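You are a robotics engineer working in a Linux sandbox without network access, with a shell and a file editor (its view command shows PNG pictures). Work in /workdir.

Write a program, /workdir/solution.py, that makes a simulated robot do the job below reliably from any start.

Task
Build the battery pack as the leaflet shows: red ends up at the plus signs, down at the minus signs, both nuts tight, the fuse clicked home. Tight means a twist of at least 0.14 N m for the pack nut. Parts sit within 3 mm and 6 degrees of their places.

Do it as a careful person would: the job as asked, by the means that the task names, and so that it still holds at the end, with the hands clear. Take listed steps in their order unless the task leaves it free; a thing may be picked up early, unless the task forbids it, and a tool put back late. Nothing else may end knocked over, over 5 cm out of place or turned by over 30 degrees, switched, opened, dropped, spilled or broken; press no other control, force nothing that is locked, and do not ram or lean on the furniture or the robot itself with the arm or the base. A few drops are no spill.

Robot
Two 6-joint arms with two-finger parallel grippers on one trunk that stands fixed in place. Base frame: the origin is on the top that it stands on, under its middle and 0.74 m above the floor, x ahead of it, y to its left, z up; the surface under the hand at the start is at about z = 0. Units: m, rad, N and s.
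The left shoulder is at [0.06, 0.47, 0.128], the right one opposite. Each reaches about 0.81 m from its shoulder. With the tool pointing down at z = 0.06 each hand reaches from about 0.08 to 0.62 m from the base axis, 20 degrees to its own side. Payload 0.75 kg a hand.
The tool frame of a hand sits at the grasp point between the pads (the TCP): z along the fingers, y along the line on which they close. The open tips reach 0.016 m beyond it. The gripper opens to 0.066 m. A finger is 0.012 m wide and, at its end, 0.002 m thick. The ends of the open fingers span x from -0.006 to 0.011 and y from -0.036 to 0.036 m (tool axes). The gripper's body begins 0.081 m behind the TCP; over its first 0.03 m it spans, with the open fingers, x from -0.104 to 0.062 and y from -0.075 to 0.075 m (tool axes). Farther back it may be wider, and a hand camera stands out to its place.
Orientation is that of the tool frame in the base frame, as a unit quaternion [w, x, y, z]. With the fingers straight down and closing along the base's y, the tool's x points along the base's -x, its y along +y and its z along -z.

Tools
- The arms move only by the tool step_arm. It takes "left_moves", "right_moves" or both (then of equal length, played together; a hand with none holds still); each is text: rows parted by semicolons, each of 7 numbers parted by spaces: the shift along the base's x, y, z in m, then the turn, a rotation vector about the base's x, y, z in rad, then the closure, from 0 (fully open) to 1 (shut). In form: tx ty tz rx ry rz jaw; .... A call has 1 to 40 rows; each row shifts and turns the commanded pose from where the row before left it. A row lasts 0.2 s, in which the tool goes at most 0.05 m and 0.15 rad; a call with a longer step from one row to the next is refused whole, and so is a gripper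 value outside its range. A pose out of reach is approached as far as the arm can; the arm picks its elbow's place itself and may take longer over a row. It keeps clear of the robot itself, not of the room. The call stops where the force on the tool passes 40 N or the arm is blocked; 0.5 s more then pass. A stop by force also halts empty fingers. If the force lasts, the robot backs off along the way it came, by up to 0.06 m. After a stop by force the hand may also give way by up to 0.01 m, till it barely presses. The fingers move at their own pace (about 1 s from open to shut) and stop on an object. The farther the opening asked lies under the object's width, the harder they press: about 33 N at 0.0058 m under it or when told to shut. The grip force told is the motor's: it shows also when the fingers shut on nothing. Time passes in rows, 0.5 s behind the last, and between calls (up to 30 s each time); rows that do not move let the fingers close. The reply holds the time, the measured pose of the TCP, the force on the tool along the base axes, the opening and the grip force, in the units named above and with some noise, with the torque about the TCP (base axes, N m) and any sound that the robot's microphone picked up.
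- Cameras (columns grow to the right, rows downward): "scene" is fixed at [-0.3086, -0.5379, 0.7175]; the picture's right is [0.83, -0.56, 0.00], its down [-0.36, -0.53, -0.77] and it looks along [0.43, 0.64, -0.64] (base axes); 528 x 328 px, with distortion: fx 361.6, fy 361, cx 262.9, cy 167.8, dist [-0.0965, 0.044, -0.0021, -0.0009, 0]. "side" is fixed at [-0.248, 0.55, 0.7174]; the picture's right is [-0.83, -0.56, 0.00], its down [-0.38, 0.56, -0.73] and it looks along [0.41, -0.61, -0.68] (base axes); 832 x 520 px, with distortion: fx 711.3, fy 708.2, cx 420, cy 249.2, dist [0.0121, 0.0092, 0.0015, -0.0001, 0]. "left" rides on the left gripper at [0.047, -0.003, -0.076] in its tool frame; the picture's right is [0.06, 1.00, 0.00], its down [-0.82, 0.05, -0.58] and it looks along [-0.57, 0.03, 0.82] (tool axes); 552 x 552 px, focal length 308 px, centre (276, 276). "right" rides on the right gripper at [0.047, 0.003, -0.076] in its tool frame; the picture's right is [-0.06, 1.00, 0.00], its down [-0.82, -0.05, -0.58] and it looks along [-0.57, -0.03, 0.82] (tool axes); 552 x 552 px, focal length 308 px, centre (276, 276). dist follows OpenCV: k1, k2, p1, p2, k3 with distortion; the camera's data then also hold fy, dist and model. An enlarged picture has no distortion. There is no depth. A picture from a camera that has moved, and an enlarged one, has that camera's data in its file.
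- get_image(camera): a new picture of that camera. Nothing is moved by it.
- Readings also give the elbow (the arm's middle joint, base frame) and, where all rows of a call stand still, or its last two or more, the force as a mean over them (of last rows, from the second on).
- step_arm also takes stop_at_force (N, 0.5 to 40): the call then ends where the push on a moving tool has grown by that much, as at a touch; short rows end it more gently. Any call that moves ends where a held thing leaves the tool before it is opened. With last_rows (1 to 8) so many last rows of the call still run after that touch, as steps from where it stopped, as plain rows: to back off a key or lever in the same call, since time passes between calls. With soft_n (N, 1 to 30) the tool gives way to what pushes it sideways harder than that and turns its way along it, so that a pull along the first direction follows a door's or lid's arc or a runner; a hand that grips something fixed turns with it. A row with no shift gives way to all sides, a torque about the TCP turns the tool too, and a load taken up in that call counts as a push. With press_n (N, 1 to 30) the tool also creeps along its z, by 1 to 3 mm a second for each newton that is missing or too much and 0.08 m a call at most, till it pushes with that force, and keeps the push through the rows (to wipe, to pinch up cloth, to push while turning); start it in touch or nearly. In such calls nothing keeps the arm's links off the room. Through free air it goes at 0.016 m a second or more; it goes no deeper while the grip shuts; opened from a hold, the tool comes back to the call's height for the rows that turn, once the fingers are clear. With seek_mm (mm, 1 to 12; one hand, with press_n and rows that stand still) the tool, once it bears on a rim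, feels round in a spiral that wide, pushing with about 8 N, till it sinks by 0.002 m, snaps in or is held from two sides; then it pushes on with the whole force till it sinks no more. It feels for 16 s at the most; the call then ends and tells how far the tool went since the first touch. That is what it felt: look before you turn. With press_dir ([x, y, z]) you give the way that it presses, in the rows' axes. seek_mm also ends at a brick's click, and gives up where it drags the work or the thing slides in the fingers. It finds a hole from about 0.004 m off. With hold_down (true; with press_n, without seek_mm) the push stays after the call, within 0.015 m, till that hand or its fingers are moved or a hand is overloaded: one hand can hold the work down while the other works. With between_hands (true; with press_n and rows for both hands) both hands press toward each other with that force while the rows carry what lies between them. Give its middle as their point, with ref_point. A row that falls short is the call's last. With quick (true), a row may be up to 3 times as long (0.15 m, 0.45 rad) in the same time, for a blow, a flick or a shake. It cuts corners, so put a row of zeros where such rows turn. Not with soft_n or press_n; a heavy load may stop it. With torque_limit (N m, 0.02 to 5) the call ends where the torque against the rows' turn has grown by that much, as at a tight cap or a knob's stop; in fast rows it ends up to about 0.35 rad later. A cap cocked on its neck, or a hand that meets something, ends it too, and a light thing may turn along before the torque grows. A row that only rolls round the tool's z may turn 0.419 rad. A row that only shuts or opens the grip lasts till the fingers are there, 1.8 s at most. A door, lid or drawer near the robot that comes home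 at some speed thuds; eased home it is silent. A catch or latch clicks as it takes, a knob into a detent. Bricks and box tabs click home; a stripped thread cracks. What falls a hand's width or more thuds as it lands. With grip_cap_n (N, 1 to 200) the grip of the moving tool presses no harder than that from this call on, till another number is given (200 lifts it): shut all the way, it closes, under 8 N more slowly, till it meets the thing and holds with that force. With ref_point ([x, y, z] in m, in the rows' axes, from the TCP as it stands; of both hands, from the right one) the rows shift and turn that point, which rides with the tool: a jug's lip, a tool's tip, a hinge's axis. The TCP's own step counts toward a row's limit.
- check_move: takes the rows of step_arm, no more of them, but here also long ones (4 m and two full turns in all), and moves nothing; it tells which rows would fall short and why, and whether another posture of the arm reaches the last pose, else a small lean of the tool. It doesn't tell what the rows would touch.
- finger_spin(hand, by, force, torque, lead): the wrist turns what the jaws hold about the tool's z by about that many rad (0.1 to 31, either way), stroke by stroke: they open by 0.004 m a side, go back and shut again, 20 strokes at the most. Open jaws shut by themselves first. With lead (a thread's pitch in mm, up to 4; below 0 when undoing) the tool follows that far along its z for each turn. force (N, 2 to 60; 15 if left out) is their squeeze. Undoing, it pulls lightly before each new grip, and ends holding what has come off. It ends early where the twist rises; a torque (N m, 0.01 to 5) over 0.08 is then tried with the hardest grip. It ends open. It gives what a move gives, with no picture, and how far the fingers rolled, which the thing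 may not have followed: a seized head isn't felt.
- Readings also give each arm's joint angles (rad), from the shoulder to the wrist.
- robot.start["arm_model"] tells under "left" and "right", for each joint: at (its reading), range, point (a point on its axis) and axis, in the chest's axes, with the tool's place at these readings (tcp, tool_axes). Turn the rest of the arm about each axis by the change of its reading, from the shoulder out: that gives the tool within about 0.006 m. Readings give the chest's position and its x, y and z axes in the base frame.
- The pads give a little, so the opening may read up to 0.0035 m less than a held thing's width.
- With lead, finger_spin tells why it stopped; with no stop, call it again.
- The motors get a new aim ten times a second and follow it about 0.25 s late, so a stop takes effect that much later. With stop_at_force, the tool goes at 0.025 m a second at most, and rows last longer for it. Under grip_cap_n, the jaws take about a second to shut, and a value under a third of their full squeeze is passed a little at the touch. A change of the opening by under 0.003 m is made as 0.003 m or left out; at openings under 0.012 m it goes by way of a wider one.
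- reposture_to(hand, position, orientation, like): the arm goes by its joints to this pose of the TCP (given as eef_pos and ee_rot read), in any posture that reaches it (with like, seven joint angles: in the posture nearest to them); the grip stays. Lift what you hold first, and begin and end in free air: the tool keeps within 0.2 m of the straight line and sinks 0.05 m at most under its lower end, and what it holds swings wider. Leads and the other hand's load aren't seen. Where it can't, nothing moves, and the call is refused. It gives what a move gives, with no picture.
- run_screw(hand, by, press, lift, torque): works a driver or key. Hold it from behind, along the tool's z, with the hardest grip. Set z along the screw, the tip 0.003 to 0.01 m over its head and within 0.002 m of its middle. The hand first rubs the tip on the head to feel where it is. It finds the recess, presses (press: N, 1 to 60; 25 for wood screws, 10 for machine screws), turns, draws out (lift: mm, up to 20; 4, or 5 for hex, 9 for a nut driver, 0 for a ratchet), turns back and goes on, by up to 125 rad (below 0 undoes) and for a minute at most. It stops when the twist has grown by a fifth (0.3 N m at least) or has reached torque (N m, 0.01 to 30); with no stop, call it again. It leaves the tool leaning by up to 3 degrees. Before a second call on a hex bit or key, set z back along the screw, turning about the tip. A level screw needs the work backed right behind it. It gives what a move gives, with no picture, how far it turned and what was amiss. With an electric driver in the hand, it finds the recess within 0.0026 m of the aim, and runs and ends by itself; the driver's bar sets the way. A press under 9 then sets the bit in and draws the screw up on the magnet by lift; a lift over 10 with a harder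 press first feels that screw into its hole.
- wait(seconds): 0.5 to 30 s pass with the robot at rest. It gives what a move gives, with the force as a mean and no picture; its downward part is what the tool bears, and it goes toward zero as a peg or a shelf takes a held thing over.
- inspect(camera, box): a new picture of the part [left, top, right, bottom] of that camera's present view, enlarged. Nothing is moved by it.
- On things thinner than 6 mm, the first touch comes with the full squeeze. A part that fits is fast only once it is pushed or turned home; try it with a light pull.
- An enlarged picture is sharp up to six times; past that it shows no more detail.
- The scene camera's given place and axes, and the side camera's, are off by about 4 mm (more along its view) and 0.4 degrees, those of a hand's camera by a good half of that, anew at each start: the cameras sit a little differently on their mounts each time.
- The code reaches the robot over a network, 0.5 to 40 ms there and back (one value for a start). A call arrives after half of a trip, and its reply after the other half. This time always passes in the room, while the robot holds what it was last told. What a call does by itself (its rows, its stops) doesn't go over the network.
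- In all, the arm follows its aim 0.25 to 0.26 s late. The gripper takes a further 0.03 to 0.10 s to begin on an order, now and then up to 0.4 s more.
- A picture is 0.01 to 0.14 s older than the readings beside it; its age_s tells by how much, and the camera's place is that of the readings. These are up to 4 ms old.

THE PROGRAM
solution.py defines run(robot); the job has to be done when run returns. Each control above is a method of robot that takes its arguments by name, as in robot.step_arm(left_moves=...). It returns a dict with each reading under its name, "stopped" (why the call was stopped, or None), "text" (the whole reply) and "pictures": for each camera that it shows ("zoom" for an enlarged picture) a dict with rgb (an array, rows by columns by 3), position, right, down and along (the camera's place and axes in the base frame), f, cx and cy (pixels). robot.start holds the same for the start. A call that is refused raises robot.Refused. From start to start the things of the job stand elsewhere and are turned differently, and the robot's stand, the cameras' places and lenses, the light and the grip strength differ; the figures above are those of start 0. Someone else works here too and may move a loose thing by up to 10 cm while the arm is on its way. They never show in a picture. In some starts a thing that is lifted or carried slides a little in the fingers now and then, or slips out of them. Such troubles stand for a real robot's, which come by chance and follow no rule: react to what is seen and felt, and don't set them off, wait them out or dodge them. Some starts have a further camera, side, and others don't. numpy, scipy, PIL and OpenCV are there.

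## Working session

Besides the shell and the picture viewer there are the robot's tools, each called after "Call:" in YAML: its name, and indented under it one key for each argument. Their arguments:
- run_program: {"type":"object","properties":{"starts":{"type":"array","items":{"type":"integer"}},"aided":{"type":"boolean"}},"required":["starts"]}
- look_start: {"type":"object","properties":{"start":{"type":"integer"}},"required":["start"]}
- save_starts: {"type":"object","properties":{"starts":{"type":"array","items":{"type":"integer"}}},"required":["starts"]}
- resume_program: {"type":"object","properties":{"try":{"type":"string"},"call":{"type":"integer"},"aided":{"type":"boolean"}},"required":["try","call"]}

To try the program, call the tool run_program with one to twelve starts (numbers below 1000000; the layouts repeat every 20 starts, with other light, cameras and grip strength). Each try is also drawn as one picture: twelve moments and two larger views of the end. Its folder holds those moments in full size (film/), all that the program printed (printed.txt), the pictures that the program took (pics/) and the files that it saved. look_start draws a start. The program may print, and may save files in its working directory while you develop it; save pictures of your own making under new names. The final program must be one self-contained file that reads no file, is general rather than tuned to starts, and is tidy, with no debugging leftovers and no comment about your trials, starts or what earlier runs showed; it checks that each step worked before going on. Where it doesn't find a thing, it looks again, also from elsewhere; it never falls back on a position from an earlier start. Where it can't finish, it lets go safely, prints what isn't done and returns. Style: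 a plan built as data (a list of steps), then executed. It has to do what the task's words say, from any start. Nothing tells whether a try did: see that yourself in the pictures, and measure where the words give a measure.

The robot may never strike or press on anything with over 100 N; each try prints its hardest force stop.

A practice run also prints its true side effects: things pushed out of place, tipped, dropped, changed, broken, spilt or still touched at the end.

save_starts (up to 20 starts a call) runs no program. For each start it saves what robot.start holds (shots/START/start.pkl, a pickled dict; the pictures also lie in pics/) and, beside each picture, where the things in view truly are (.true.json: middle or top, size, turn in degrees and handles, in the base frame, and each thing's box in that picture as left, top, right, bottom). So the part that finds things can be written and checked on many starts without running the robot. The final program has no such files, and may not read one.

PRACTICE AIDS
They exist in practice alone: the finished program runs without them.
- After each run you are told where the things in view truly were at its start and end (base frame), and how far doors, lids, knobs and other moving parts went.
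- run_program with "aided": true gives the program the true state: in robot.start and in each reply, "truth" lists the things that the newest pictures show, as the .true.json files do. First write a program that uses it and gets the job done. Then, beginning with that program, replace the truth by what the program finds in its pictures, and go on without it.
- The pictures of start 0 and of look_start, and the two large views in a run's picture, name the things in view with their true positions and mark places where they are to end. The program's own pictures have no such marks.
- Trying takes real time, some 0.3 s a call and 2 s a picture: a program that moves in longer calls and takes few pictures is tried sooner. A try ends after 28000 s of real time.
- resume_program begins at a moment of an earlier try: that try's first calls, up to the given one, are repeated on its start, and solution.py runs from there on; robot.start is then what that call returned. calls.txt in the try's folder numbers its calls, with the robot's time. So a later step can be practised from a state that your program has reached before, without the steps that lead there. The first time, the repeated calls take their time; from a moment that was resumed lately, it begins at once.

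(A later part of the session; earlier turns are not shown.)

```bash
cd /workdir/dev; ls; wc -l src/*; cat src/i_hands.py
```

```text
board_obs.pkl
build.py
calls.py
dv.py
e1.py
e10.py
e11.py
e12.py
e13.py
e14.py
e15.py
e16.py
e17.py
e2.py
e20.py
e21.py
e22.py
e23.py
e24.py
e25.py
e3.py
e4.py
e5.py
e6.py
e7.py
e8.py
e9.py
ed.py
final_036.py
final_037.py
grav.txt
hold_obs.pkl
hook.py
kin.py
lag.pkl
lags33.pkl
lib0.py
lib1.py
m_scene0.jpg
m_scene1.jpg
m_side0.jpg
m_side1.jpg
mont.py
p1.py
p2.py
p3.py
p4.py
p5.py
p6.py
p7.py
r1.pkl
r34.pkl
r4.pkl
r7.pkl
rel.py
show.py
sp.pkl
src
src_027
src_030
src_033
src_035
src_036
src_037
src_v1
st.py
t.png
t1.py
t10.py
t11.py
t12.py
t13.py
t14.py
t15.py
t16.py
t17.py
t18.py
t19.py
t2.png
t2.py
t20.py
t21.py
t22.py
t23.py
t24.py
t25.py
t26.py
t27.py
t28.py
t3.png
t3.py
t30.py
t31.py
t32.py
t33.py
t34.py
t35.py
t36.py
t37.py
t38.py
t4.py
t40.py
t41.py
t42.py
t43.py
t44.py
t45.py
t46.py
t47.py
t48.py
t49.py
t5.py
t50.py
t51.py
t52.py
t53.py
t54.py
t55.py
t56.py
t57.py
t58.py
t59.py
t6.py
t60.py
t61.py
t62.py
t63.py
t64.py
t65.py
t66.py
t67.py
t68.py
t69.py
t7.py
t70.py
t71.py
t72.py
t73.py
t74.py
t75.py
t76.py
t77.py
t78.py
t79.py
t8.py
t80.py
t81.py
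t82.py
t83.py
t84.py
t85.py
t86.py
t87.py
t88.py
t89.py
t9.py
t90.py
t91.py
t92.py
tile.py
tr.py
tri.py
v.py
x_a.py
x_b.py
x_drop.py
x_nut.py
x_recheck.py
x_slip.py
x_slip2.py
x_step.py
   108 src/a_geom.py
   226 src/b_shape.py
   169 src/c_fit.py
   126 src/d_body.py
   356 src/e_arm.py
   186 src/f_parts.py
   237 src/g_scene.py
   249 src/h_work.py
   419 src/i_hands.py
   295 src/j_job.py
  2371 total
# ---------------------------------------------------------------- picking up, handing over and setting down

OVER_POSTS = 0.108
# Where a part is tried, from the place that is seen, while it does not go in: away from the arm's shoulder and across.
# A soft arm slides outward as it is pressed, so the aim is short.
PROBES = np.array([(-0.7, 0), (-1.7, 0), (-1.2, 0.8), (-1.2, -0.8), (0, 0), (-2.8, 0)]) * MM


class Seat:
    """Where a part goes in the holder's frame (mm).

    It slides in by depth and may be let go by one of drops above its place; it is aimed to within aim, at the
    posts where it has any to go over. Seen within leeway of its height, it sits.
    """

    def __init__(self, kind, position, matrix=np.eye(3), depth=0.0, drops=(0,), aim=0.4, posts=(), leeway=3.0):
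        self.kind, self.pose, self.aim, self.leeway = kind, pose(np.array(position) * MM, matrix), aim, leeway * MM
        self.depth, self.drops = depth * MM, [drop * MM for drop in drops]
        self.guide = Shape(*(piece for x, y in posts for piece in post_end(x, y, 82))) if posts else None


class Handler(Traveller):
    """The robot as it takes hold of things and brings them to their seats."""

    def __init__(self, robot):
        super().__init__(robot)
        self.missed = []

    def released(self, grasp):
        return float(np.clip(grasp.width + 0.005, 0.02, OPENING))

    def placements(self, arm, thing, grasp, grip, seat):
        """The ways to seat a thing that is held like this: (cost, turn about the seat's axis, drop), the best first."""
        ways = []
        for turn in thing.kind.turns:
            tool = level(self.holder.pose) @ seat.pose @ turn @ inv(grip)
            qs = [arm.chain.solve(raised(tool, rise)) for rise in (0, seat.depth + 0.03)] if tool[2, 2] < -0.85 else [None]
            if any(q is None for q in qs):
                continue
            for drop in seat.drops:
                room = self.room(arm, raised(tool, drop), self.released(grasp), [thing])
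                if room > -0.001:
                    cost = arm.chain.strain(qs[1]) + 0.5 * abs(np.cos(qs[1][5])) + drop / 0.004 + max(0.0, 1 - room / 0.002)
                    ways.append((cost + self.whim(), turn, drop))
                    break
        return sorted(ways, key=lambda way: way[0])

    def hindrance(self, arm, thing, grasp):
        """A cost for what the closing fingers would catch beside a thing, and for each like grasp that has missed."""
        tool = thing.pose @ grasp.pose
        room = min(self.room(arm, tool, width, [thing]) for width in np.linspace(grasp.width, grasp.opening, 4)[:3])
        misses = sum(norm((tool - T)[:3, 3]) < 0.04 and abs(tool[:3, 1] @ T[:3, 1]) > 0.995 for T in self.missed)
        return 5 * np.clip(-room / 0.001, 0, 1) + 2 * misses

    def picks(self, things):
        """The ways to pick up one of these things: (cost, thing, arm, grasp), the best first."""
        ways = []
        for thing, arm in itertools.product(things, self.arms):
            for grasp in thing.kind.grasps:
                tool = thing.pose @ grasp.pose
                qs = [arm.chain.solve(backed(tool, back)) for back in (0, grasp.stand_off)] if tool[2, 2] < -0.7 else [None]
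                if any(q is None for q in qs):
                    continue
                room = min(self.room(arm, backed(tool, back), grasp.opening, [thing]) for back in (0, 0.02))
                if room > -0.002 - 0.0006 * self.mishaps:
                    cost = grasp.cost + arm.chain.strain(qs[1]) + 0.2 * abs(qs[1][5]) + 2 * max(0.0, 1 - room / 0.003)
                    cost += 2 * (1 + tool[2, 2]) + (self.hindrance(arm, thing, grasp) if thing.fallen else 0)
                    ways.append((cost + self.whim(), thing, arm, grasp))
        return sorted(ways, key=lambda way: way[0])

    def meetings(self, giver, thing, held, grip, seat):
        """The ways to pass a thing to the other hand for seating: (cost, giver's tool, taker's grasp), the best first."""
        taker, ways = self.other(giver), []

        def between_hands(grasp, width):
            return Hand.at(held.width).shape.distance(apply(grip @ grasp.pose, Hand.at(width).skin)).min()

        rooms = {grasp: between_hands(grasp, grasp.opening) for grasp in thing.kind.grasps
                 if (self.holder.pose @ seat.pose @ grasp.pose)[2, 2] < -0.97 and between_hands(grasp, grasp.width) > 0}
        ample = 0.014 if thing.kind.wide else 0.003
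        grasps = [grasp for grasp, room in rooms.items() if room > np.clip(max(rooms.values()) - 0.0007, 0.0005, ample)]
        for grasp in grasps[::max(1, len(grasps) // 8)]:
            for x, z, heading, pitch, roll in itertools.product((0.13, 0.19, 0.25), (0.17, 0.21), (-90, -65, -115),
                                                                (90, 60, 45), range(0, 360, 45)):
                tool = looking(taker, (x, 0.02, z), heading, pitch) @ flat(0, 0, 0, roll * DEG)
                offered = tool @ inv(grasp.pose) @ inv(grip)
                mine = giver.chain.solve(offered)
                theirs = None if mine is None else taker.chain.solve(backed(tool, STAND_OFF / 2))
                if theirs is not None:
                    cost = giver.chain.strain(mine) + taker.chain.strain(theirs) + 5 * z + grasp.cost \
                        + 0.12 * np.sum(np.abs(np.r_[mine[[3, 5]], theirs[[3, 5]]]))
                    ways.append((cost + self.whim(), offered, grasp, tool))
        for cost, offered, grasp, tool in sorted(ways, key=lambda way: way[0])[:200]:
            if all(arm.chain.solve(backed(T, back)) is not None
                   and self.room(arm, backed(T, back), grasp.opening, [thing]) > TRAVEL_ROOM
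                   for arm, T in ((giver, offered), (taker, tool)) for back in (0, STAND_OFF)) \
                    and self.placements(taker, thing, grasp, inv(grasp.pose), seat):
                yield cost, offered, grasp

    def move_in(self, arm, thing, grasp):
        """From its stand-off, look at a thing and bring the open fingers round it."""
        for _ in range(3):
            before = thing.pose
            self.sight(arm, thing, spread=OFFERED if self.other(arm).load is thing else None)
            if norm(gap_between(before @ grasp.pose, thing.pose @ grasp.pose)[:3]) < 0.006:
                break
            self.straight(arm, backed(thing.pose @ grasp.pose, grasp.stand_off))
        goal = thing.pose @ grasp.pose
        tips, slack = (0, 0, TIP), within((1, 1, 1.2), (1, 1, 1.5))
        self.straight(arm, backed(goal, grasp.depth + 0.006))
        self.settle(arm, backed(goal, grasp.depth + 0.005), tips, 1.3 * slack, 3)
        self.straight(arm, backed(goal, 0.002), SLOW, free=False)
        for _ in range(3):
            if norm(self.steer(arm, goal, tips, slack, free=False) / slack) < 1.6:
                break

    def close_on(self, arm, thing, grasp):
        self.move_in(arm, thing, grasp)
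        self.set_jaw(arm, 0)
        trace("  closed on", str(thing), arm.side, arm.width, gap_between(arm.tool, thing.pose @ grasp.pose) * np.repeat([1e3, 57.3], 3))  #dev
        if not self.holds(arm, grasp):
            self.missed.append(thing.pose @ grasp.pose)
            self.scene.misses += [(thing.kind, thing.pose[:2, 3])] * bool(arm.width < 0.003)
            self.set_jaw(arm, grasp.opening)
            self.straight(arm, backed(arm.tool, grasp.stand_off))
            thing.sure = self.other(arm).load is thing
            raise Trouble(f"the fingers missed the {thing}")
        arm.load, arm.grasp, arm.grip = thing, grasp, inv(arm.tool) @ thing.pose
        arm.grip[1, 3] = inv(grasp.pose)[1, 3]

    def holds(self, arm, grasp):
        return grasp.width - 0.004 < arm.width < grasp.widest

    def let_go(self, arm, opening):
        """Open the fingers; where they meet something on the way, they stop pressing on it."""
        arm.load = None
        self.set_jaw(arm, opening)
        if arm.width < opening - 0.004:
            self.set_jaw(arm, arm.width)

    def get_clear(self, arm):
        """Where a hand with its load is hemmed in, take it up and out by the way with the most room."""
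        def room(step):
            return min(TRAVEL_ROOM, self.room_to_carry(arm, shifted(arm.tool, step)))

        steps = [0.08 * EZ] + [0.03 * (EZ + spin @ EX) for spin in around(8)]
        steps = [step for step in steps if arm.line(shifted(arm.tool, step))]
        if steps and room(np.zeros(3)) < TRAVEL_ROOM:
            step = max(steps, key=lambda step: sum(room(share * step) for share in np.linspace(0.125, 1, 8)))
            trace("  get clear", step / MM, room(np.zeros(3)), room(step))  #dev
            self.straight(arm, shifted(arm.tool, step))

    def pick(self, thing, arm, grasp):
        trace("pick", str(thing), arm.side, thing.pose[:3, 3] / MM, "yaw", yaw_of(thing.pose @ grasp.pose) / DEG)  #dev
        self.travel(arm, backed(thing.pose @ grasp.pose, grasp.stand_off), grasp.opening)
        self.close_on(arm, thing, grasp)
        self.straight(arm, raised(arm.tool, 0.03))
        if thing.fallen:
            self.get_clear(arm)

    def tell_ends(self, arm, thing, grasp):
        """See from its face which way round a flat part is, as its back does not tell; returns the grasp then at hand."""
        view, tool = self.view(arm, thing.corners), thing.pose @ grasp.pose
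        found = best_of(refine(view, thing.shape, [thing.pose @ flat(0, 0, 0, turn + off * DEG) for off in (0, -4, 4)],
                               0.012, OFFERED, thing.pose[:3, :3]) for turn in (0, np.pi))
        trace("  ends", found.share, found.count, gap_between(thing.pose, found.pose) * np.repeat([1e3, 57.3], 3))  #dev
        keep("ends", view, [(thing.shape, found.pose)])  #dev
        if found.merit > SEEN:
            self.note_sighting(thing, found)
        scale = within((1, 1, 1), (1, 1, 1))
        return min(thing.kind.grasps, key=lambda other: norm(gap_between(tool, thing.pose @ other.pose) / scale))

    def hand_over(self, giver, seat):
        taker, thing = self.other(giver), giver.load
        _, offered, grasp = next(self.meetings(giver, thing, giver.grasp, giver.grip, seat), (None, None, None))
        if grasp is None:
            raise Trouble(f"the {thing} cannot be handed over")
        trace("hand over", offered[:3, 3] / MM, offered[:3, 2], giver.chain.solve(offered) / DEG, taker.chain.solve(offered @ giver.grip @ grasp.pose) / DEG)  #dev
        self.travel(giver, offered)
        self.travel(taker, backed(thing.pose @ grasp.pose, STAND_OFF), grasp.opening, make_way=False)
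        self.close_on(taker, thing, self.tell_ends(taker, thing, grasp) if thing.kind.wide else grasp)
        self.let_go(giver, giver.grasp.opening)
        self.straight(giver, backed(giver.tool, STAND_OFF))
        return taker

    def best_pick(self, seat):
        """The best way to pick up a part for a seat, and whether it can then be seated without being put down."""
        picks, tried = self.picks(self.scene.found(seat.kind)), {}
        picks.sort(key=lambda way: way[0] + 10 * norm((way[1].pose - self.holder.pose)[:2, 3]))
        if not picks:
            raise Trouble(f"no {seat.kind.name} can be picked up")
        for _, thing, arm, grasp in picks:
            key = (arm, round((seat.pose @ grasp.pose)[2, 2], 1), None if thing.kind.round else grasp)
            if key not in tried:
                tried[key] = self.placements(arm, thing, grasp, inv(grasp.pose), seat)
            if tried[key]:
                return (thing, arm, grasp), True
        for _, thing, arm, grasp in picks[:6]:
            if any(self.meetings(arm, thing, grasp, inv(grasp.pose), seat)):
                return (thing, arm, grasp), True
        return picks[0][1:], False

    def fetch(self, seat):
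        """Get a part for a seat into a hand that can put it there."""
        if not any(arm.load for arm in self.arms):
            if not self.scene.found(seat.kind):
                self.survey(seat.kind)
            for thing in self.scene.found(seat.kind):
                if thing.fallen:
                    self.examine(thing)
            if not seat.kind.round and self.scene.found(seat.kind):
                self.uncover(self.scene.found(seat.kind)[0])
            way, fit_to_seat = self.best_pick(seat)
            if not fit_to_seat:
                self.move_aside(*way)
                way, _ = self.best_pick(seat)
            self.pick(*way)
        arm = next(arm for arm in self.arms if arm.load)
        return arm if self.placements(arm, arm.load, arm.grasp, arm.grip, seat) else self.hand_over(arm, seat)

    def set_down(self, arm, T):
        """Put the load down at a pose on the table."""
        thing, tool = arm.load, T @ inv(arm.grip)
        self.travel(arm, raised(tool, 0.02))
        lowest = apply(tool, Hand.at(arm.grasp.opening).skin)[:, 2].min()
        self.straight(arm, raised(tool, max(-0.001, 0.004 - lowest)), SLOW, free=False)
        self.let_go(arm, arm.grasp.opening)
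        thing.pose = T
        self.straight(arm, backed(arm.tool, arm.grasp.stand_off + 0.01))
        if thing.fallen or thing.kind is FUSE:
            self.examine(thing)
        else:
            self.sight(arm, thing)

    def put_aside(self, arm):
        """Put the load down on the bare table, at the nearest place with room; a fuse on edge is tipped to fall flat."""
        thing, ways = arm.load, []
        upright = thing.kind.at_rest(thing.pose)[:3, :3]
        if thing.kind is FUSE and abs(upright[2, 0]) > 0.9:
            upright = upright @ about_z(35 * DEG)
        height = -(thing.shape.corners @ upright[2]).min()
        for x, y, turn in itertools.product(np.arange(0, 0.45, 0.02), np.arange(-0.38, 0.39, 0.02), range(-90, 91, 30)):
            T = pose((x, y, height), about_z(turn * DEG) @ upright)
            ways.append((norm(T[:2, 3] - thing.pose[:2, 3]) + abs(turn) / 3000 + self.whim() / 20, T))
        ground = thing.kind.skin[::5]
        for _, T in sorted(ways, key=lambda way: way[0]):
            points, tool = apply(T, ground) * (1, 1, 0) + (0, 0, 0.008), T @ inv(arm.grip)
            crowding = thing is not self.holder and norm(T[:2, 3] - self.holder.pose[:2, 3]) < 0.15
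            if crowding or self.scene.distance(points, [thing], floor=False).min() < 0.015:
                continue
            qs = [arm.chain.solve(raised(tool, rise)) for rise in (0, 0.06)]
            if all(q is not None and arm.chain.strain(q) < 0.3 for q in qs) \
                    and self.room(arm, raised(tool, 0.004), arm.grasp.opening, [thing]) > 0:
                trace("aside", str(thing), T[:3, 3] / MM)  #dev
                return self.set_down(arm, T)
        raise Trouble(f"there is no room to put down the {thing}")

    def move_aside(self, thing, arm, grasp):
        self.pick(thing, arm, grasp)
        self.sight_load(arm)
        self.put_aside(arm)

    def uncover(self, thing):
        """Put aside whatever lies on a thing."""
        lifted = np.vstack([apply(raised(thing.pose, rise), thing.kind.skin) for rise in (0.006, 0.012, 0.02)])
        for other in [other for kind in LOOSE for other in self.scene.found(kind) if other is not thing]:
            in_the_way = other.shape.distance(apply(inv(other.pose), lifted)).min() < -0.0005
            if in_the_way and other.corners[:, 2].max() > thing.corners[:, 2].max():
                for _, *way in self.picks([other])[:1]:
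                    self.move_aside(*way)

    def clear_over(self, arm, tool):
        """A tool pose raised so far that the load passes over the holder's posts."""
        return raised(tool, OVER_POSTS - apply(tool @ arm.grip, arm.load.shape.corners)[:, 2].min())

    def lookouts(self, arm, seat, over):
        """Tool poses on either side of a place over a seat, from which the holder shows past the load."""
        thing, holder = arm.load, self.holder
        for side in sorted((1, -1), key=lambda side: -side * over[:2, 1] @ (arm.tool - over)[:2, 3]):
            ways = []
            for x, y in itertools.product((0, 0.025, -0.025, 0.05, -0.05), (0.015, 0.03, 0.045, 0.07, 0.1, 0.13)):
                tool = shifted(over, unit(over[:3, 0] * (1, 1, 0)) * x + unit(over[:3, 1] * (1, 1, 0)) * side * y)
                if arm.chain.solve(tool) is not None and self.room_to_carry(arm, tool) > TRAVEL_ROOM:
                    view = arm.outlook(tool, [(thing.shape, tool @ arm.grip), (holder.shape, holder.pose)])
                    edges = [len(view.outline(shape, holder.pose)[0]) for shape in (holder.shape, seat.guide) if shape]
                    slant = norm((view.camera - holder.pose @ seat.pose)[:2, 3])
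                    if edges[0] > 60:
                        ways.append((np.sum(np.log1p(edges)) - 6 * (norm((x, y)) + slant) + 0.3 * self.dice.random(), tool))
            if ways:
                yield max(ways, key=lambda way: way[0])[1]

    def sight_seat(self, arm, seat):
        """Measure the holder, and then the posts that a part has to go over; tells the holder's pose to aim by."""
        holder = self.holder
        self.sight(arm, holder)
        if not seat.guide:
            return holder.pose
        view = self.view(arm, apply(holder.pose, seat.guide.corners)).behind(self.scene.cover(holder))
        found = refine(view, seat.guide, [holder.pose], 0.002, (1, 1, 0.1, 0.05, 0.05, 0.3 if seat.kind.wide else 0.05))
        trace("  guide", found.share, found.count, six_of(inv(holder.pose) @ found.pose) * np.repeat([1e3, 57.3], 3))  #dev
        keep("guide", view, [(seat.guide, found.pose)])  #dev
        return found.pose if found.merit > SEEN else holder.pose

    def line_up(self, arm, seat):
        """From either side of its seat, measure the holder and the grip; tells the seated tool pose and the drop."""
        _, turn, _ = self.seatings(arm, seat)[0]
        over, base = self.clear_over(arm, self.holder.pose @ seat.pose @ turn @ inv(arm.grip)), None
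        for tool in list(self.lookouts(arm, seat, over)) or [over]:
            self.travel(arm, tool)
            self.sight_load(arm)
            seen = self.sight_seat(arm, seat)
            if base is not None: trace("  views differ", (gap_between(base @ seat.pose, seen @ seat.pose)) * np.repeat([1e3, 57.3], 3))  #dev
            base = seen if base is None or norm(gap_between(base, seen)[:3]) > 0.005 else between(base, seen, 0.5)
        _, turn, drop = min(self.seatings(arm, seat), key=lambda way: way[0] + 5 * norm(gap_between(turn, way[1])[3:]))
        return base @ seat.pose @ turn @ inv(arm.grip), drop

    def seatings(self, arm, seat):
        ways = self.placements(arm, arm.load, arm.grasp, arm.grip, seat)
        if not ways:
            raise Trouble(f"the {arm.load} sits badly in the fingers")
        return ways

    def enter(self, arm, goal, seat, probe):
        """Come down to where the load begins to slide in, and a little into its seat; tells if it went in."""
        outward = unit((goal[:3, 3] - arm.chain.shoulder) * (1, 1, 0))
        goal = shifted(goal, probe @ (outward, np.cross(EZ, outward)))
        seated, rim = goal @ arm.grip, raised(goal, seat.depth)
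        lead = apply(inv(goal), np.r_[seated[:2, 3], apply(seated, arm.load.shape.corners)[:, 2].min()])
        slack = within((seat.aim, seat.aim, 1.5), (0.6, 0.6, 0.4 if arm.load.kind.wide else 1.5))
        self.straight(arm, self.clear_over(arm, goal))
        self.straight(arm, raised(rim, 0.012))
        for height in (0.008, 0.005):
            self.steer(arm, raised(rim, height), lead, slack)
        self.settle(arm, raised(rim, 0.0035), lead, slack, 8)
        trace("  over", gap_between(arm.tool @ pose(lead), raised(rim, 0.0035) @ pose(lead)) * np.repeat([1e3, 57.3], 3))  #dev
        self.steer(arm, raised(rim, -0.002), lead, slack, free=False)
        way = min(0.008, seat.depth - seat.drops[0] + 0.001)
        if way > 0.003:
            self.straight(arm, raised(pose(np.r_[arm.tool[:2, 3], rim[2, 3]], arm.tool[:3, :3]), -way), SLOW, free=False)
        trace("  entered", gap_between(arm.tool @ pose(lead), raised(rim, -way) @ pose(lead)) * np.repeat([1e3, 57.3], 3))  #dev
        return arm.tool[2, 3] < rim[2, 3] - way / 2

    def slide_in(self, seat):
        """Bring a part, slide it into its seat, let go and see that it sits."""
        if self.mishaps and self.is_in(seat):
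            return
        arm = self.fetch(seat)
        thing = arm.load
        for probe in PROBES:
            goal, drop = self.line_up(arm, seat)
            seated = goal @ arm.grip
            if self.enter(arm, goal, seat, probe):
                self.straight(arm, raised(goal, drop), SLOW, free=False)
                trace("  down", drop, gap_between(arm.tool, raised(goal, drop)) * np.repeat([1e3, 57.3], 3))  #dev
                self.sight_load(arm)
                trace("  held at", six_of(inv(seated) @ thing.pose) * np.repeat([1e3, 57.3], 3))  #dev
                upright = angle_between(thing.pose[:3, 2], seated[:3, 2]) < 5 * DEG
                if upright and thing.pose[2, 3] < seated[2, 3] + (seat.depth + 2 * drop) / 3:
                    break
            keep("stuck", self.view(arm), [])  #dev
            self.straight(arm, self.clear_over(arm, arm.tool))
        else:
            raise Trouble(f"the {thing} does not go in")
        self.leave(arm, seat)

    def leave(self, arm, seat):
        """Let go of a part in its seat and see that it sits."""
        thing = arm.load
        self.let_go(arm, self.released(arm.grasp))
        self.straight(arm, raised(arm.tool, seat.depth + 0.025))
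        self.set_jaw(arm, OPENING)
        thing.pose = self.holder.pose @ seat.pose
        if not self.sits(arm, thing, seat, self.view(arm, np.vstack([self.holder.corners, thing.corners]))):
            raise Trouble(f"the {thing} does not sit")

    def sits(self, arm, thing, seat, view, reach=0.008):
        """Tells if a picture shows a part in its seat; from then on it counts as a piece of the holder.

        A wide part hides the holder, and gets down to its height only with the posts through its holes.
        """
        if not thing.kind.wide:
            self.sight(arm, self.holder, view, reach)
        target = thing.pose = self.holder.pose @ seat.pose
        self.sight(arm, thing, view, spread=(2, 2, 8, 2, 2, 2))
        off = gap_between(target, thing.pose)
        trace("  seated", off * np.repeat([1e3, 57.3], 3))  #dev
        if norm(off[:2]) > (0.008 if thing.kind.wide else 0.003 + 0.25 * abs(off[2])) or norm(off[3:5]) > 6 * DEG \
                or not -seat.leeway < off[2] < seat.drops[0] + seat.leeway or abs(off[5]) > 8 * DEG and not thing.kind.round:
            return False
        if thing.kind.wide:
            self.holder.pose = level(thing.pose @ inv(seat.pose))
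        self.holder.kind = self.holder.kind.joined(thing.kind, seat.pose)
        self.scene.things.remove(thing)
        self.scene.filled.append(seat)
        return True

    def look_at_pack(self, arm):
        self.hover(arm, self.holder.pose[:3, 3] + 0.17 * EZ)
        self.sight(arm, self.holder, reach=0.02)

    def is_in(self, seat):
        """After a mishap, see whether a part has got into its seat all the same."""
        if seat in self.scene.filled or any(arm.load for arm in self.arms):
            return seat in self.scene.filled
        place, things = (self.holder.pose @ seat.pose)[:3, 3], self.scene.all(seat.kind)
        arm = self.left if place[1] > 0 else self.right
        thing = min(things, key=lambda one: one.sure and norm(one.pose[:3, 3] - place))
        self.hover(arm, self.holder.pose[:3, 3] + 0.17 * EZ)
        view = self.view(arm, self.holder.corners + 0.02 * np.sign(self.holder.corners - place))
        last, doubtful = (thing.pose, thing.sure), thing.sure and norm(thing.pose[:3, 3] - place) > 0.02
        with contextlib.suppress(Trouble):
            if self.sits(arm, thing, seat, view, 0.02):
                for other in things if doubtful else ():
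                    other.sure = False
                return True
        thing.pose, thing.sure = last
        if not self.holder.sure:
            raise Trouble("the holder is not where it was")
        return False
```

```bash
cd /workdir/dev; cat src/j_job.py
```

```text
# ---------------------------------------------------------------- the job

CELL_SEATS = [Seat(CELL, (x, y, 42), np.eye(3) if is_plus(x, y) else OVER, 20, (0, 3, 6), 0.6, leeway=7) for x, y in SOCKETS]
PLATE_SEAT = Seat(PLATE, (0, 0, 78.3), depth=20.5, posts=POSTS)
BOARD_SEAT = Seat(BOARD, (0, 0, 82), depth=15, posts=POSTS)
NUT_SEATS = [Seat(NUT, (x, y, 95), depth=12, drops=(5.5,), posts=[(x, y)]) for x, y in POSTS]
FUSE_SEAT = Seat(FUSE, (0, -9, 104), depth=6.5, drops=(5.5,))

SPINNING = grasps_over_end(0, -1, 9, 20, 4, 0)
TWISTING = grasps_over_end(0, -1, 10, 20, 4, 2.5)
STEADYING = [Grasp((0, 0, -4), spin @ about_y(lean * DEG) @ -EZ, way * spin @ EY, 4.5, 20, 6)
             for spin in around(12) for lean in (40, 55) for way in (1, -1)]
LIGHT_HOLD = 0.0173
# One hand alone spins a nut only part of the way (rad), since a nut that meets the board drags the pack along.
LEAD, FREE_SPIN, WHOLE_SPIN, LONG_STROKE = 0.8 * MM / (2 * np.pi), 26, 46, 4.7
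TWIST_IDLE, TWIST_NEEDED, TWIST_AIMED, WRIST_FRICTION = 0.055, 0.14, 0.2, 0.035
# Twisting ends after so many strokes over such a twist; in the end the fingers slip on the nut.
TWISTS_ENOUGH = ((1, TWIST_AIMED), (3, 0.175), (7, TWIST_NEEDED), (16, TWIST_IDLE))


class Job(Handler):
    """The steps of the leaflet."""

    def __init__(self, robot):
        super().__init__(robot)
        self.spun, self.clicked = dict.fromkeys(NUT_SEATS, 0.0), False

    def prepare(self):
        self.survey(CELL, PLATE, BOARD, FUSE)

    def awkwardness(self, T, hemmed=()):
        """How far the holder would be from where both arms work well, and from leaving room round hemmed things."""
        posts = apply(T, [(x * MM, y * MM, 0) for x, y in POSTS])
        spans = [norm((post - arm.chain.shoulder)[:2]) for post in posts for arm in self.arms]
        gaps = [np.linalg.norm(apply(T, HOLDER.shape.corners)[:, :2] - thing.pose[:2, 3], axis=1).min() for thing in hemmed]
        return max(0.0, max(spans) - 0.53, 0.14 - posts[:, 0].min()) + 2 * max(0.0, 0.08 - min(gaps, default=1))

    def place_holder(self, tolerance=0.0, hemmed=()):
        """Set the holder where both hands reach all of it."""
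        holder = self.holder
        if self.awkwardness(holder.pose, hemmed) <= tolerance:
            return
        spots = [flat(x, y, 0, yaw_of(holder.pose) + turn * DEG) for x in np.arange(0.13, 0.32, 0.01)
                 for y in np.arange(-0.1, 0.1, 0.01) for turn in range(-90, 91, 15)]
        effort = np.array([1, 1, 1, 0, 0, 0.06])
        spots.sort(key=lambda T: 10 * self.awkwardness(T, hemmed) + norm(effort * gap_between(holder.pose, T)))
        picks = self.picks([holder])
        for T in spots:
            if self.scene.distance(apply(raised(T, 0.005), HOLDER.skin), [holder]).min() < 0.004:
                continue
            for _, _, arm, grasp in picks:
                if all(arm.chain.solve(backed(T @ grasp.pose, back)) is not None for back in (0, grasp.stand_off + 0.015)) \
                        and self.room(arm, T @ grasp.pose, grasp.opening, [holder]) > 0:
                    trace("holder to", T[:2, 3] / MM, yaw_of(T) / DEG, "from", holder.pose[:2, 3] / MM, yaw_of(holder.pose) / DEG)  #dev
                    self.pick(holder, arm, grasp)
                    return self.set_down(arm, T)
        raise Trouble("there is no room for the holder")

    def reaches(self, arm, T, grasps, roll=0.0):
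        """The grasps of a thing at T that an arm reaches, its wrist best at this roll: (cost, grasp), the best first."""
        ways = []
        for grasp in grasps:
            qs = [arm.chain.solve(backed(T @ grasp.pose, back)) for back in (0, STAND_OFF)]
            if all(q is not None for q in qs):
                wound = abs(qs[1][3]) + abs(arm.chain.sign * qs[1][5] + roll)
                ways.append((arm.chain.strain(qs[1]) + 0.2 * wound + self.whim(), grasp))
        return sorted(ways, key=lambda way: way[0])

    def nut_in(self, seat):
        """The nut in a seat, as far down its post as it has been spun."""
        nut = Thing(NUT)
        nut.pose = raised(self.holder.pose @ seat.pose, max(0.0, 0.005 - LEAD * self.spun[seat]))
        return nut

    def centre_on(self, arm, nut, grasp):
        """Look at a nut between the open fingers, and bring them evenly round it again."""
        self.sight(arm, nut, reach=0.005)
        goal = pose(apply(nut.pose, grasp.pose[:3, 3]), swing(arm.tool[:3, 2], -EZ) @ arm.tool[:3, :3])
        self.settle(arm, goal, (0, 0, TIP), within((0.8, 0.8, 1.2), (1.5, 1.5, 5)), 3)

    def spin(self, arm, nut, grasp, stroke, step):
        """One stroke on a nut with a light hold, which ends where the twist grows; tells how far it went."""
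        start, tool = arm.rolled, arm.tool
        stopped = self.roll(arm, LIGHT_HOLD, stroke, step, torque_limit=0.07)
        turned = arm.rolled - start if stopped else stroke
        if stopped:
            self.set_jaw(arm, 0.04)
            self.straight(arm, raised(arm.tool, STAND_OFF))
            self.travel(arm, raised(tool, STAND_OFF), grasp.opening, make_way=False)
            self.move_in(arm, nut, grasp)
        else:
            self.roll(arm, grasp.opening, -stroke)
            self.centre_on(arm, nut, grasp)
        trace("  stroke", turned, stopped and stopped[:70], (nut.pose[2, 3] - 0.095) / MM, truly(self, "nut", "holder"))  #dev
        return turned

    def run_down(self, seat):
        """Spin a nut most of the way down its post."""
        nut = self.nut_in(seat)
        ways = [(cost, arm, grasp) for arm in self.arms
                for cost, grasp in self.reaches(arm, nut.pose, SPINNING, -LONG_STROKE / 2)]
        if not ways:
            raise Trouble("the nut is out of reach")
        _, arm, grasp = min(ways, key=lambda way: way[0] + 10 * norm((way[1].tool - nut.pose)[:3, 3]))
        self.rest(self.other(arm))
        self.travel(arm, backed(nut.pose @ grasp.pose, STAND_OFF), grasp.opening)
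        self.move_in(arm, nut, grasp)
        top, before = nut.pose[2, 3], self.spun[seat]
        for _ in range(10):
            if self.spun[seat] < FREE_SPIN:
                self.spun[seat] += self.spin(arm, nut, grasp, LONG_STROKE / 2 - arm.rolled, 0.4)
        self.straight(arm, raised(arm.tool, STAND_OFF))
        if top - nut.pose[2, 3] < LEAD * (self.spun[seat] - before) - 0.0027:
            self.spun[seat] = before
            raise Trouble("the nut does not run down")
        self.look_at_pack(arm)

    def twosome(self, nut, held):
        """Which hand turns a nut, how and by what stroke, and how the other steadies the pack by the nut that is held."""
        holds = {arm: [(cost, hold) for cost, hold in self.reaches(arm, held, STEADYING)
                       if all(self.room(arm, backed(held @ hold.pose, back), hold.opening) > 0 for back in (0, STAND_OFF))]
                 for arm in self.arms}
        for stroke, least in ((2.0, 0.025), (2.0, 0.012), (1.2, 0.012), (0.7, 0.012), (0.7, TRAVEL_ROOM)):
            swept = [flat(0, 0, -back, turn) for back in (0, STAND_OFF) for turn in np.linspace(0, stroke, 5)]
            ways = [(cost + extra, arm, grasp, hold) for arm in self.arms
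                    for cost, grasp in self.reaches(arm, nut, TWISTING, -stroke / 2)
                    if stroke - arm.chain.sign * arm.chain.solve(nut @ grasp.pose)[5] < HIGHEST[5] - 0.15
                    for extra, hold in holds[self.other(arm)]]
            for _, arm, grasp, hold in sorted(ways, key=lambda way: way[0]):
                helper, turning = Hand.at(hold.opening).shape, Hand.at(grasp.opening).skin[::3]
                facing = inv(held @ hold.pose) @ nut @ grasp.pose
                if all(helper.distance(apply(facing @ T, turning)).min() > least for T in swept):
                    trace("  twosome", stroke, least, arm.side, arm.chain.solve(nut @ grasp.pose) / DEG, self.other(arm).chain.solve(held @ hold.pose) / DEG)  #dev
                    return arm, grasp, stroke, hold
        raise Trouble("the hands do not both reach the pack")

    def twist(self, arm, grasp):
        """One short, hard stroke on a nut; tells the highest twist (N m) that it took, as a mean of three readings."""
        self.set_jaw(arm, 0)
        if not self.holds(arm, grasp):
            raise Trouble("the fingers missed the nut")
        start, felt = arm.tool, []
        for _ in range(7):
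            self.roll(arm, 0, 0.09, 0.05)
            felt.append(-arm.tool[:3, 2] @ self.reply[arm.side + "_torque"] - WRIST_FRICTION)
            strayed = norm((arm.tool - start)[:2, 3])
            trace("   twist", arm.rolled / DEG, "lag", -arm.chain.sign * (arm.aimed - arm.read)[5] / DEG, "T", felt[-1], "strayed", strayed / MM, arm.width, self.reply[arm.side + "_grasp_force"])  #dev
            if len(felt) > 2 and (np.mean(felt[-3:]) > TWIST_AIMED or strayed > 0.003):
                break
        self.roll(arm, grasp.opening, gap_between(arm.tool, start)[3:] @ start[:3, 2])
        return np.convolve(felt, np.ones(3) / 3, "valid").max()

    def tighten(self, seat, other_seat):
        """Turn a nut till it is tight, while the other hand keeps the pack from turning along."""
        nut, held = self.nut_in(seat), self.nut_in(other_seat)
        arm, grasp, stroke, hold = self.twosome(nut.pose, held.pose)
        helper = self.other(arm)
        self.travel(helper, backed(held.pose @ hold.pose, STAND_OFF), hold.opening)
        self.move_in(helper, held, hold)
        self.set_jaw(helper, LIGHT_HOLD)
        self.travel(arm, backed(nut.pose @ grasp.pose, STAND_OFF), grasp.opening, make_way=False)
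        self.move_in(arm, nut, grasp)
        twists, idle = [], self.spun[seat] < WHOLE_SPIN
        for _ in range(40):
            if idle:
                turned = self.spin(arm, nut, grasp, stroke, 0.25)
                self.spun[seat] += turned
                idle = turned == stroke and self.spun[seat] < WHOLE_SPIN
                continue
            twists.append(self.twist(arm, grasp))
            trace("  twists", np.array(twists), truly(self, "nut", "holder"))  #dev
            self.spun[seat] = WHOLE_SPIN if twists[-1] > 2 * TWIST_IDLE else self.spun[seat]
            if any(sum(twist > least for twist in twists) >= count for count, least in TWISTS_ENOUGH):
                break
            self.centre_on(arm, nut, grasp)
            idle = max(twists) < TWIST_IDLE
        self.straight(arm, raised(arm.tool, STAND_OFF))
        self.set_jaw(helper, hold.opening)
        self.straight(helper, backed(helper.tool, STAND_OFF))
        self.rest(helper)
        self.look_at_pack(arm)
        if max(twists, default=0) < TWIST_NEEDED:
            raise Trouble("the nut does not get tight")

    def push_in(self, seat):
        """Bring the fuse and press it into its socket till it clicks."""
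        if self.clicked and self.is_in(seat):
            return
        arm = self.fetch(seat)
        for probe in PROBES - PROBES[0]:
            goal, _ = self.line_up(arm, seat)
            self.enter(arm, goal, seat, probe)
            trace(truly(self, "fuse", "holder"))  #dev
            self.clicked = self.press(arm, range(15, 51, 4)) or arm.tool[2, 3] < goal[2, 3] + 0.002
            if self.clicked:
                self.view(arm); trace(truly(self, "fuse", "holder"))  #dev
                return self.leave(arm, seat)
            self.straight(arm, self.clear_over(arm, arm.tool))
        raise Trouble("the fuse does not click home")

    def finish(self):
        for arm in self.arms:
            self.rest(arm)

    def withdraw(self):
        """Let go of whatever is not being carried, and take both hands out of the way."""
        for arm in self.arms:
            if arm.load in (None, self.other(arm).load):
                self.let_go(arm, min(OPENING, arm.width + 0.012))
        for arm in self.arms:
            ways = [backed(arm.tool, STAND_OFF), raised(arm.tool, STAND_OFF), shifted(arm.tool, STAND_OFF * (EX + EZ))]
            for goal in ways if arm.tool[2, 3] < 0.22 else ():
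                with contextlib.suppress(Blocked):
                    self.straight(arm, goal)
                    break
        self.finish()

    def recover(self, seat=None):
        """Get ready to try a step again: see where everything is now, and give up a grip that has failed twice.

        The pack is moved where it has strayed, or where a part beside it cannot be seen or picked up.
        """
        self.withdraw()
        if self.scene.floor > 0:
            return
        if seat and seat.kind.wide and self.holder.sure:
            with contextlib.suppress(Blocked):
                self.is_in(seat)
        self.survey()
        for arm in self.arms:
            if arm.load and (self.mishaps % 2 == 0 or arm.load.kind is not self.wanted):
                self.put_aside(arm)
        wanted = self.scene.found(self.wanted)
        hemmed = wanted if self.mishaps > 1 and not self.picks(wanted) else ()
        hemmed = hemmed or [thing for thing in self.scene.all(self.wanted) if thing.fallen and self.mishaps % 4 == 0]
        if (hemmed or self.mishaps % 2) and not any(arm.load for arm in self.arms):
            self.place_holder(0.012, hemmed)

    def carry_out(self, words, step, *details):
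        """Try a step till it works; tells whether it did."""
        self.wanted = details[0].kind if details else None
        for self.mishaps in range(TRIES):
            try:
                if self.mishaps:
                    self.recover(*details[:1])
                step(self, *details)
                return True
            except Exception as trouble:
                print(f"Trouble while trying to {words}: {trouble}.")
                if not isinstance(trouble, Trouble): import traceback; trace(traceback.format_exc())  #dev
                trace("TROUBLE", trouble)  #dev
                pickle.dump(_LOG, open("log.pkl", "wb"))  #dev
        return False

    def give_up(self):
        """Put down what is held and take the hands away, as far as that goes."""
        for step in (self.withdraw, *(lambda arm=arm: arm.load and self.put_aside(arm) for arm in self.arms), self.finish):
            try:
                step()
            except Exception as trouble:
                print(f"Trouble while giving up: {trouble}.")


TRIES = 10
PLAN = [
    ("calibrate the arms", Job.calibrate),
    ("find the parts", Job.prepare),
    ("set the holder", Job.place_holder),
    *[("put in a cell of the back row", Job.slide_in, seat) for seat in CELL_SEATS[:3]],
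    *[("put in a cell of the front row", Job.slide_in, seat) for seat in CELL_SEATS[3:]],
    ("put on the contact plate", Job.slide_in, PLATE_SEAT),
    ("put on the board", Job.slide_in, BOARD_SEAT),
    ("put on the first nut", Job.slide_in, NUT_SEATS[0]),
    ("run the first nut down", Job.run_down, NUT_SEATS[0]),
    ("put on the second nut", Job.slide_in, NUT_SEATS[1]),
    ("run the second nut down", Job.run_down, NUT_SEATS[1]),
    ("tighten the second nut", Job.tighten, NUT_SEATS[1], NUT_SEATS[0]),
    ("tighten the first nut", Job.tighten, NUT_SEATS[0], NUT_SEATS[1]),
    ("push in the fuse", Job.push_in, FUSE_SEAT),
    ("take the hands away", Job.finish),
]


def run(robot):
    job = Job(robot)
    job, first = resumed(robot)  #dev
    for number, step in enumerate(PLAN):
        if number < first or LAST and number >= LAST: continue  #dev
        checkpoint(job, number, step[0])  #dev
        if not job.carry_out(*step):
            job.give_up()
            print("Not done: " + "; ".join(words for words, *_ in PLAN[number:]) + ".")
            return
    checkpoint(job, number + 1, "end")  #dev
    print("The pack is built.")
```

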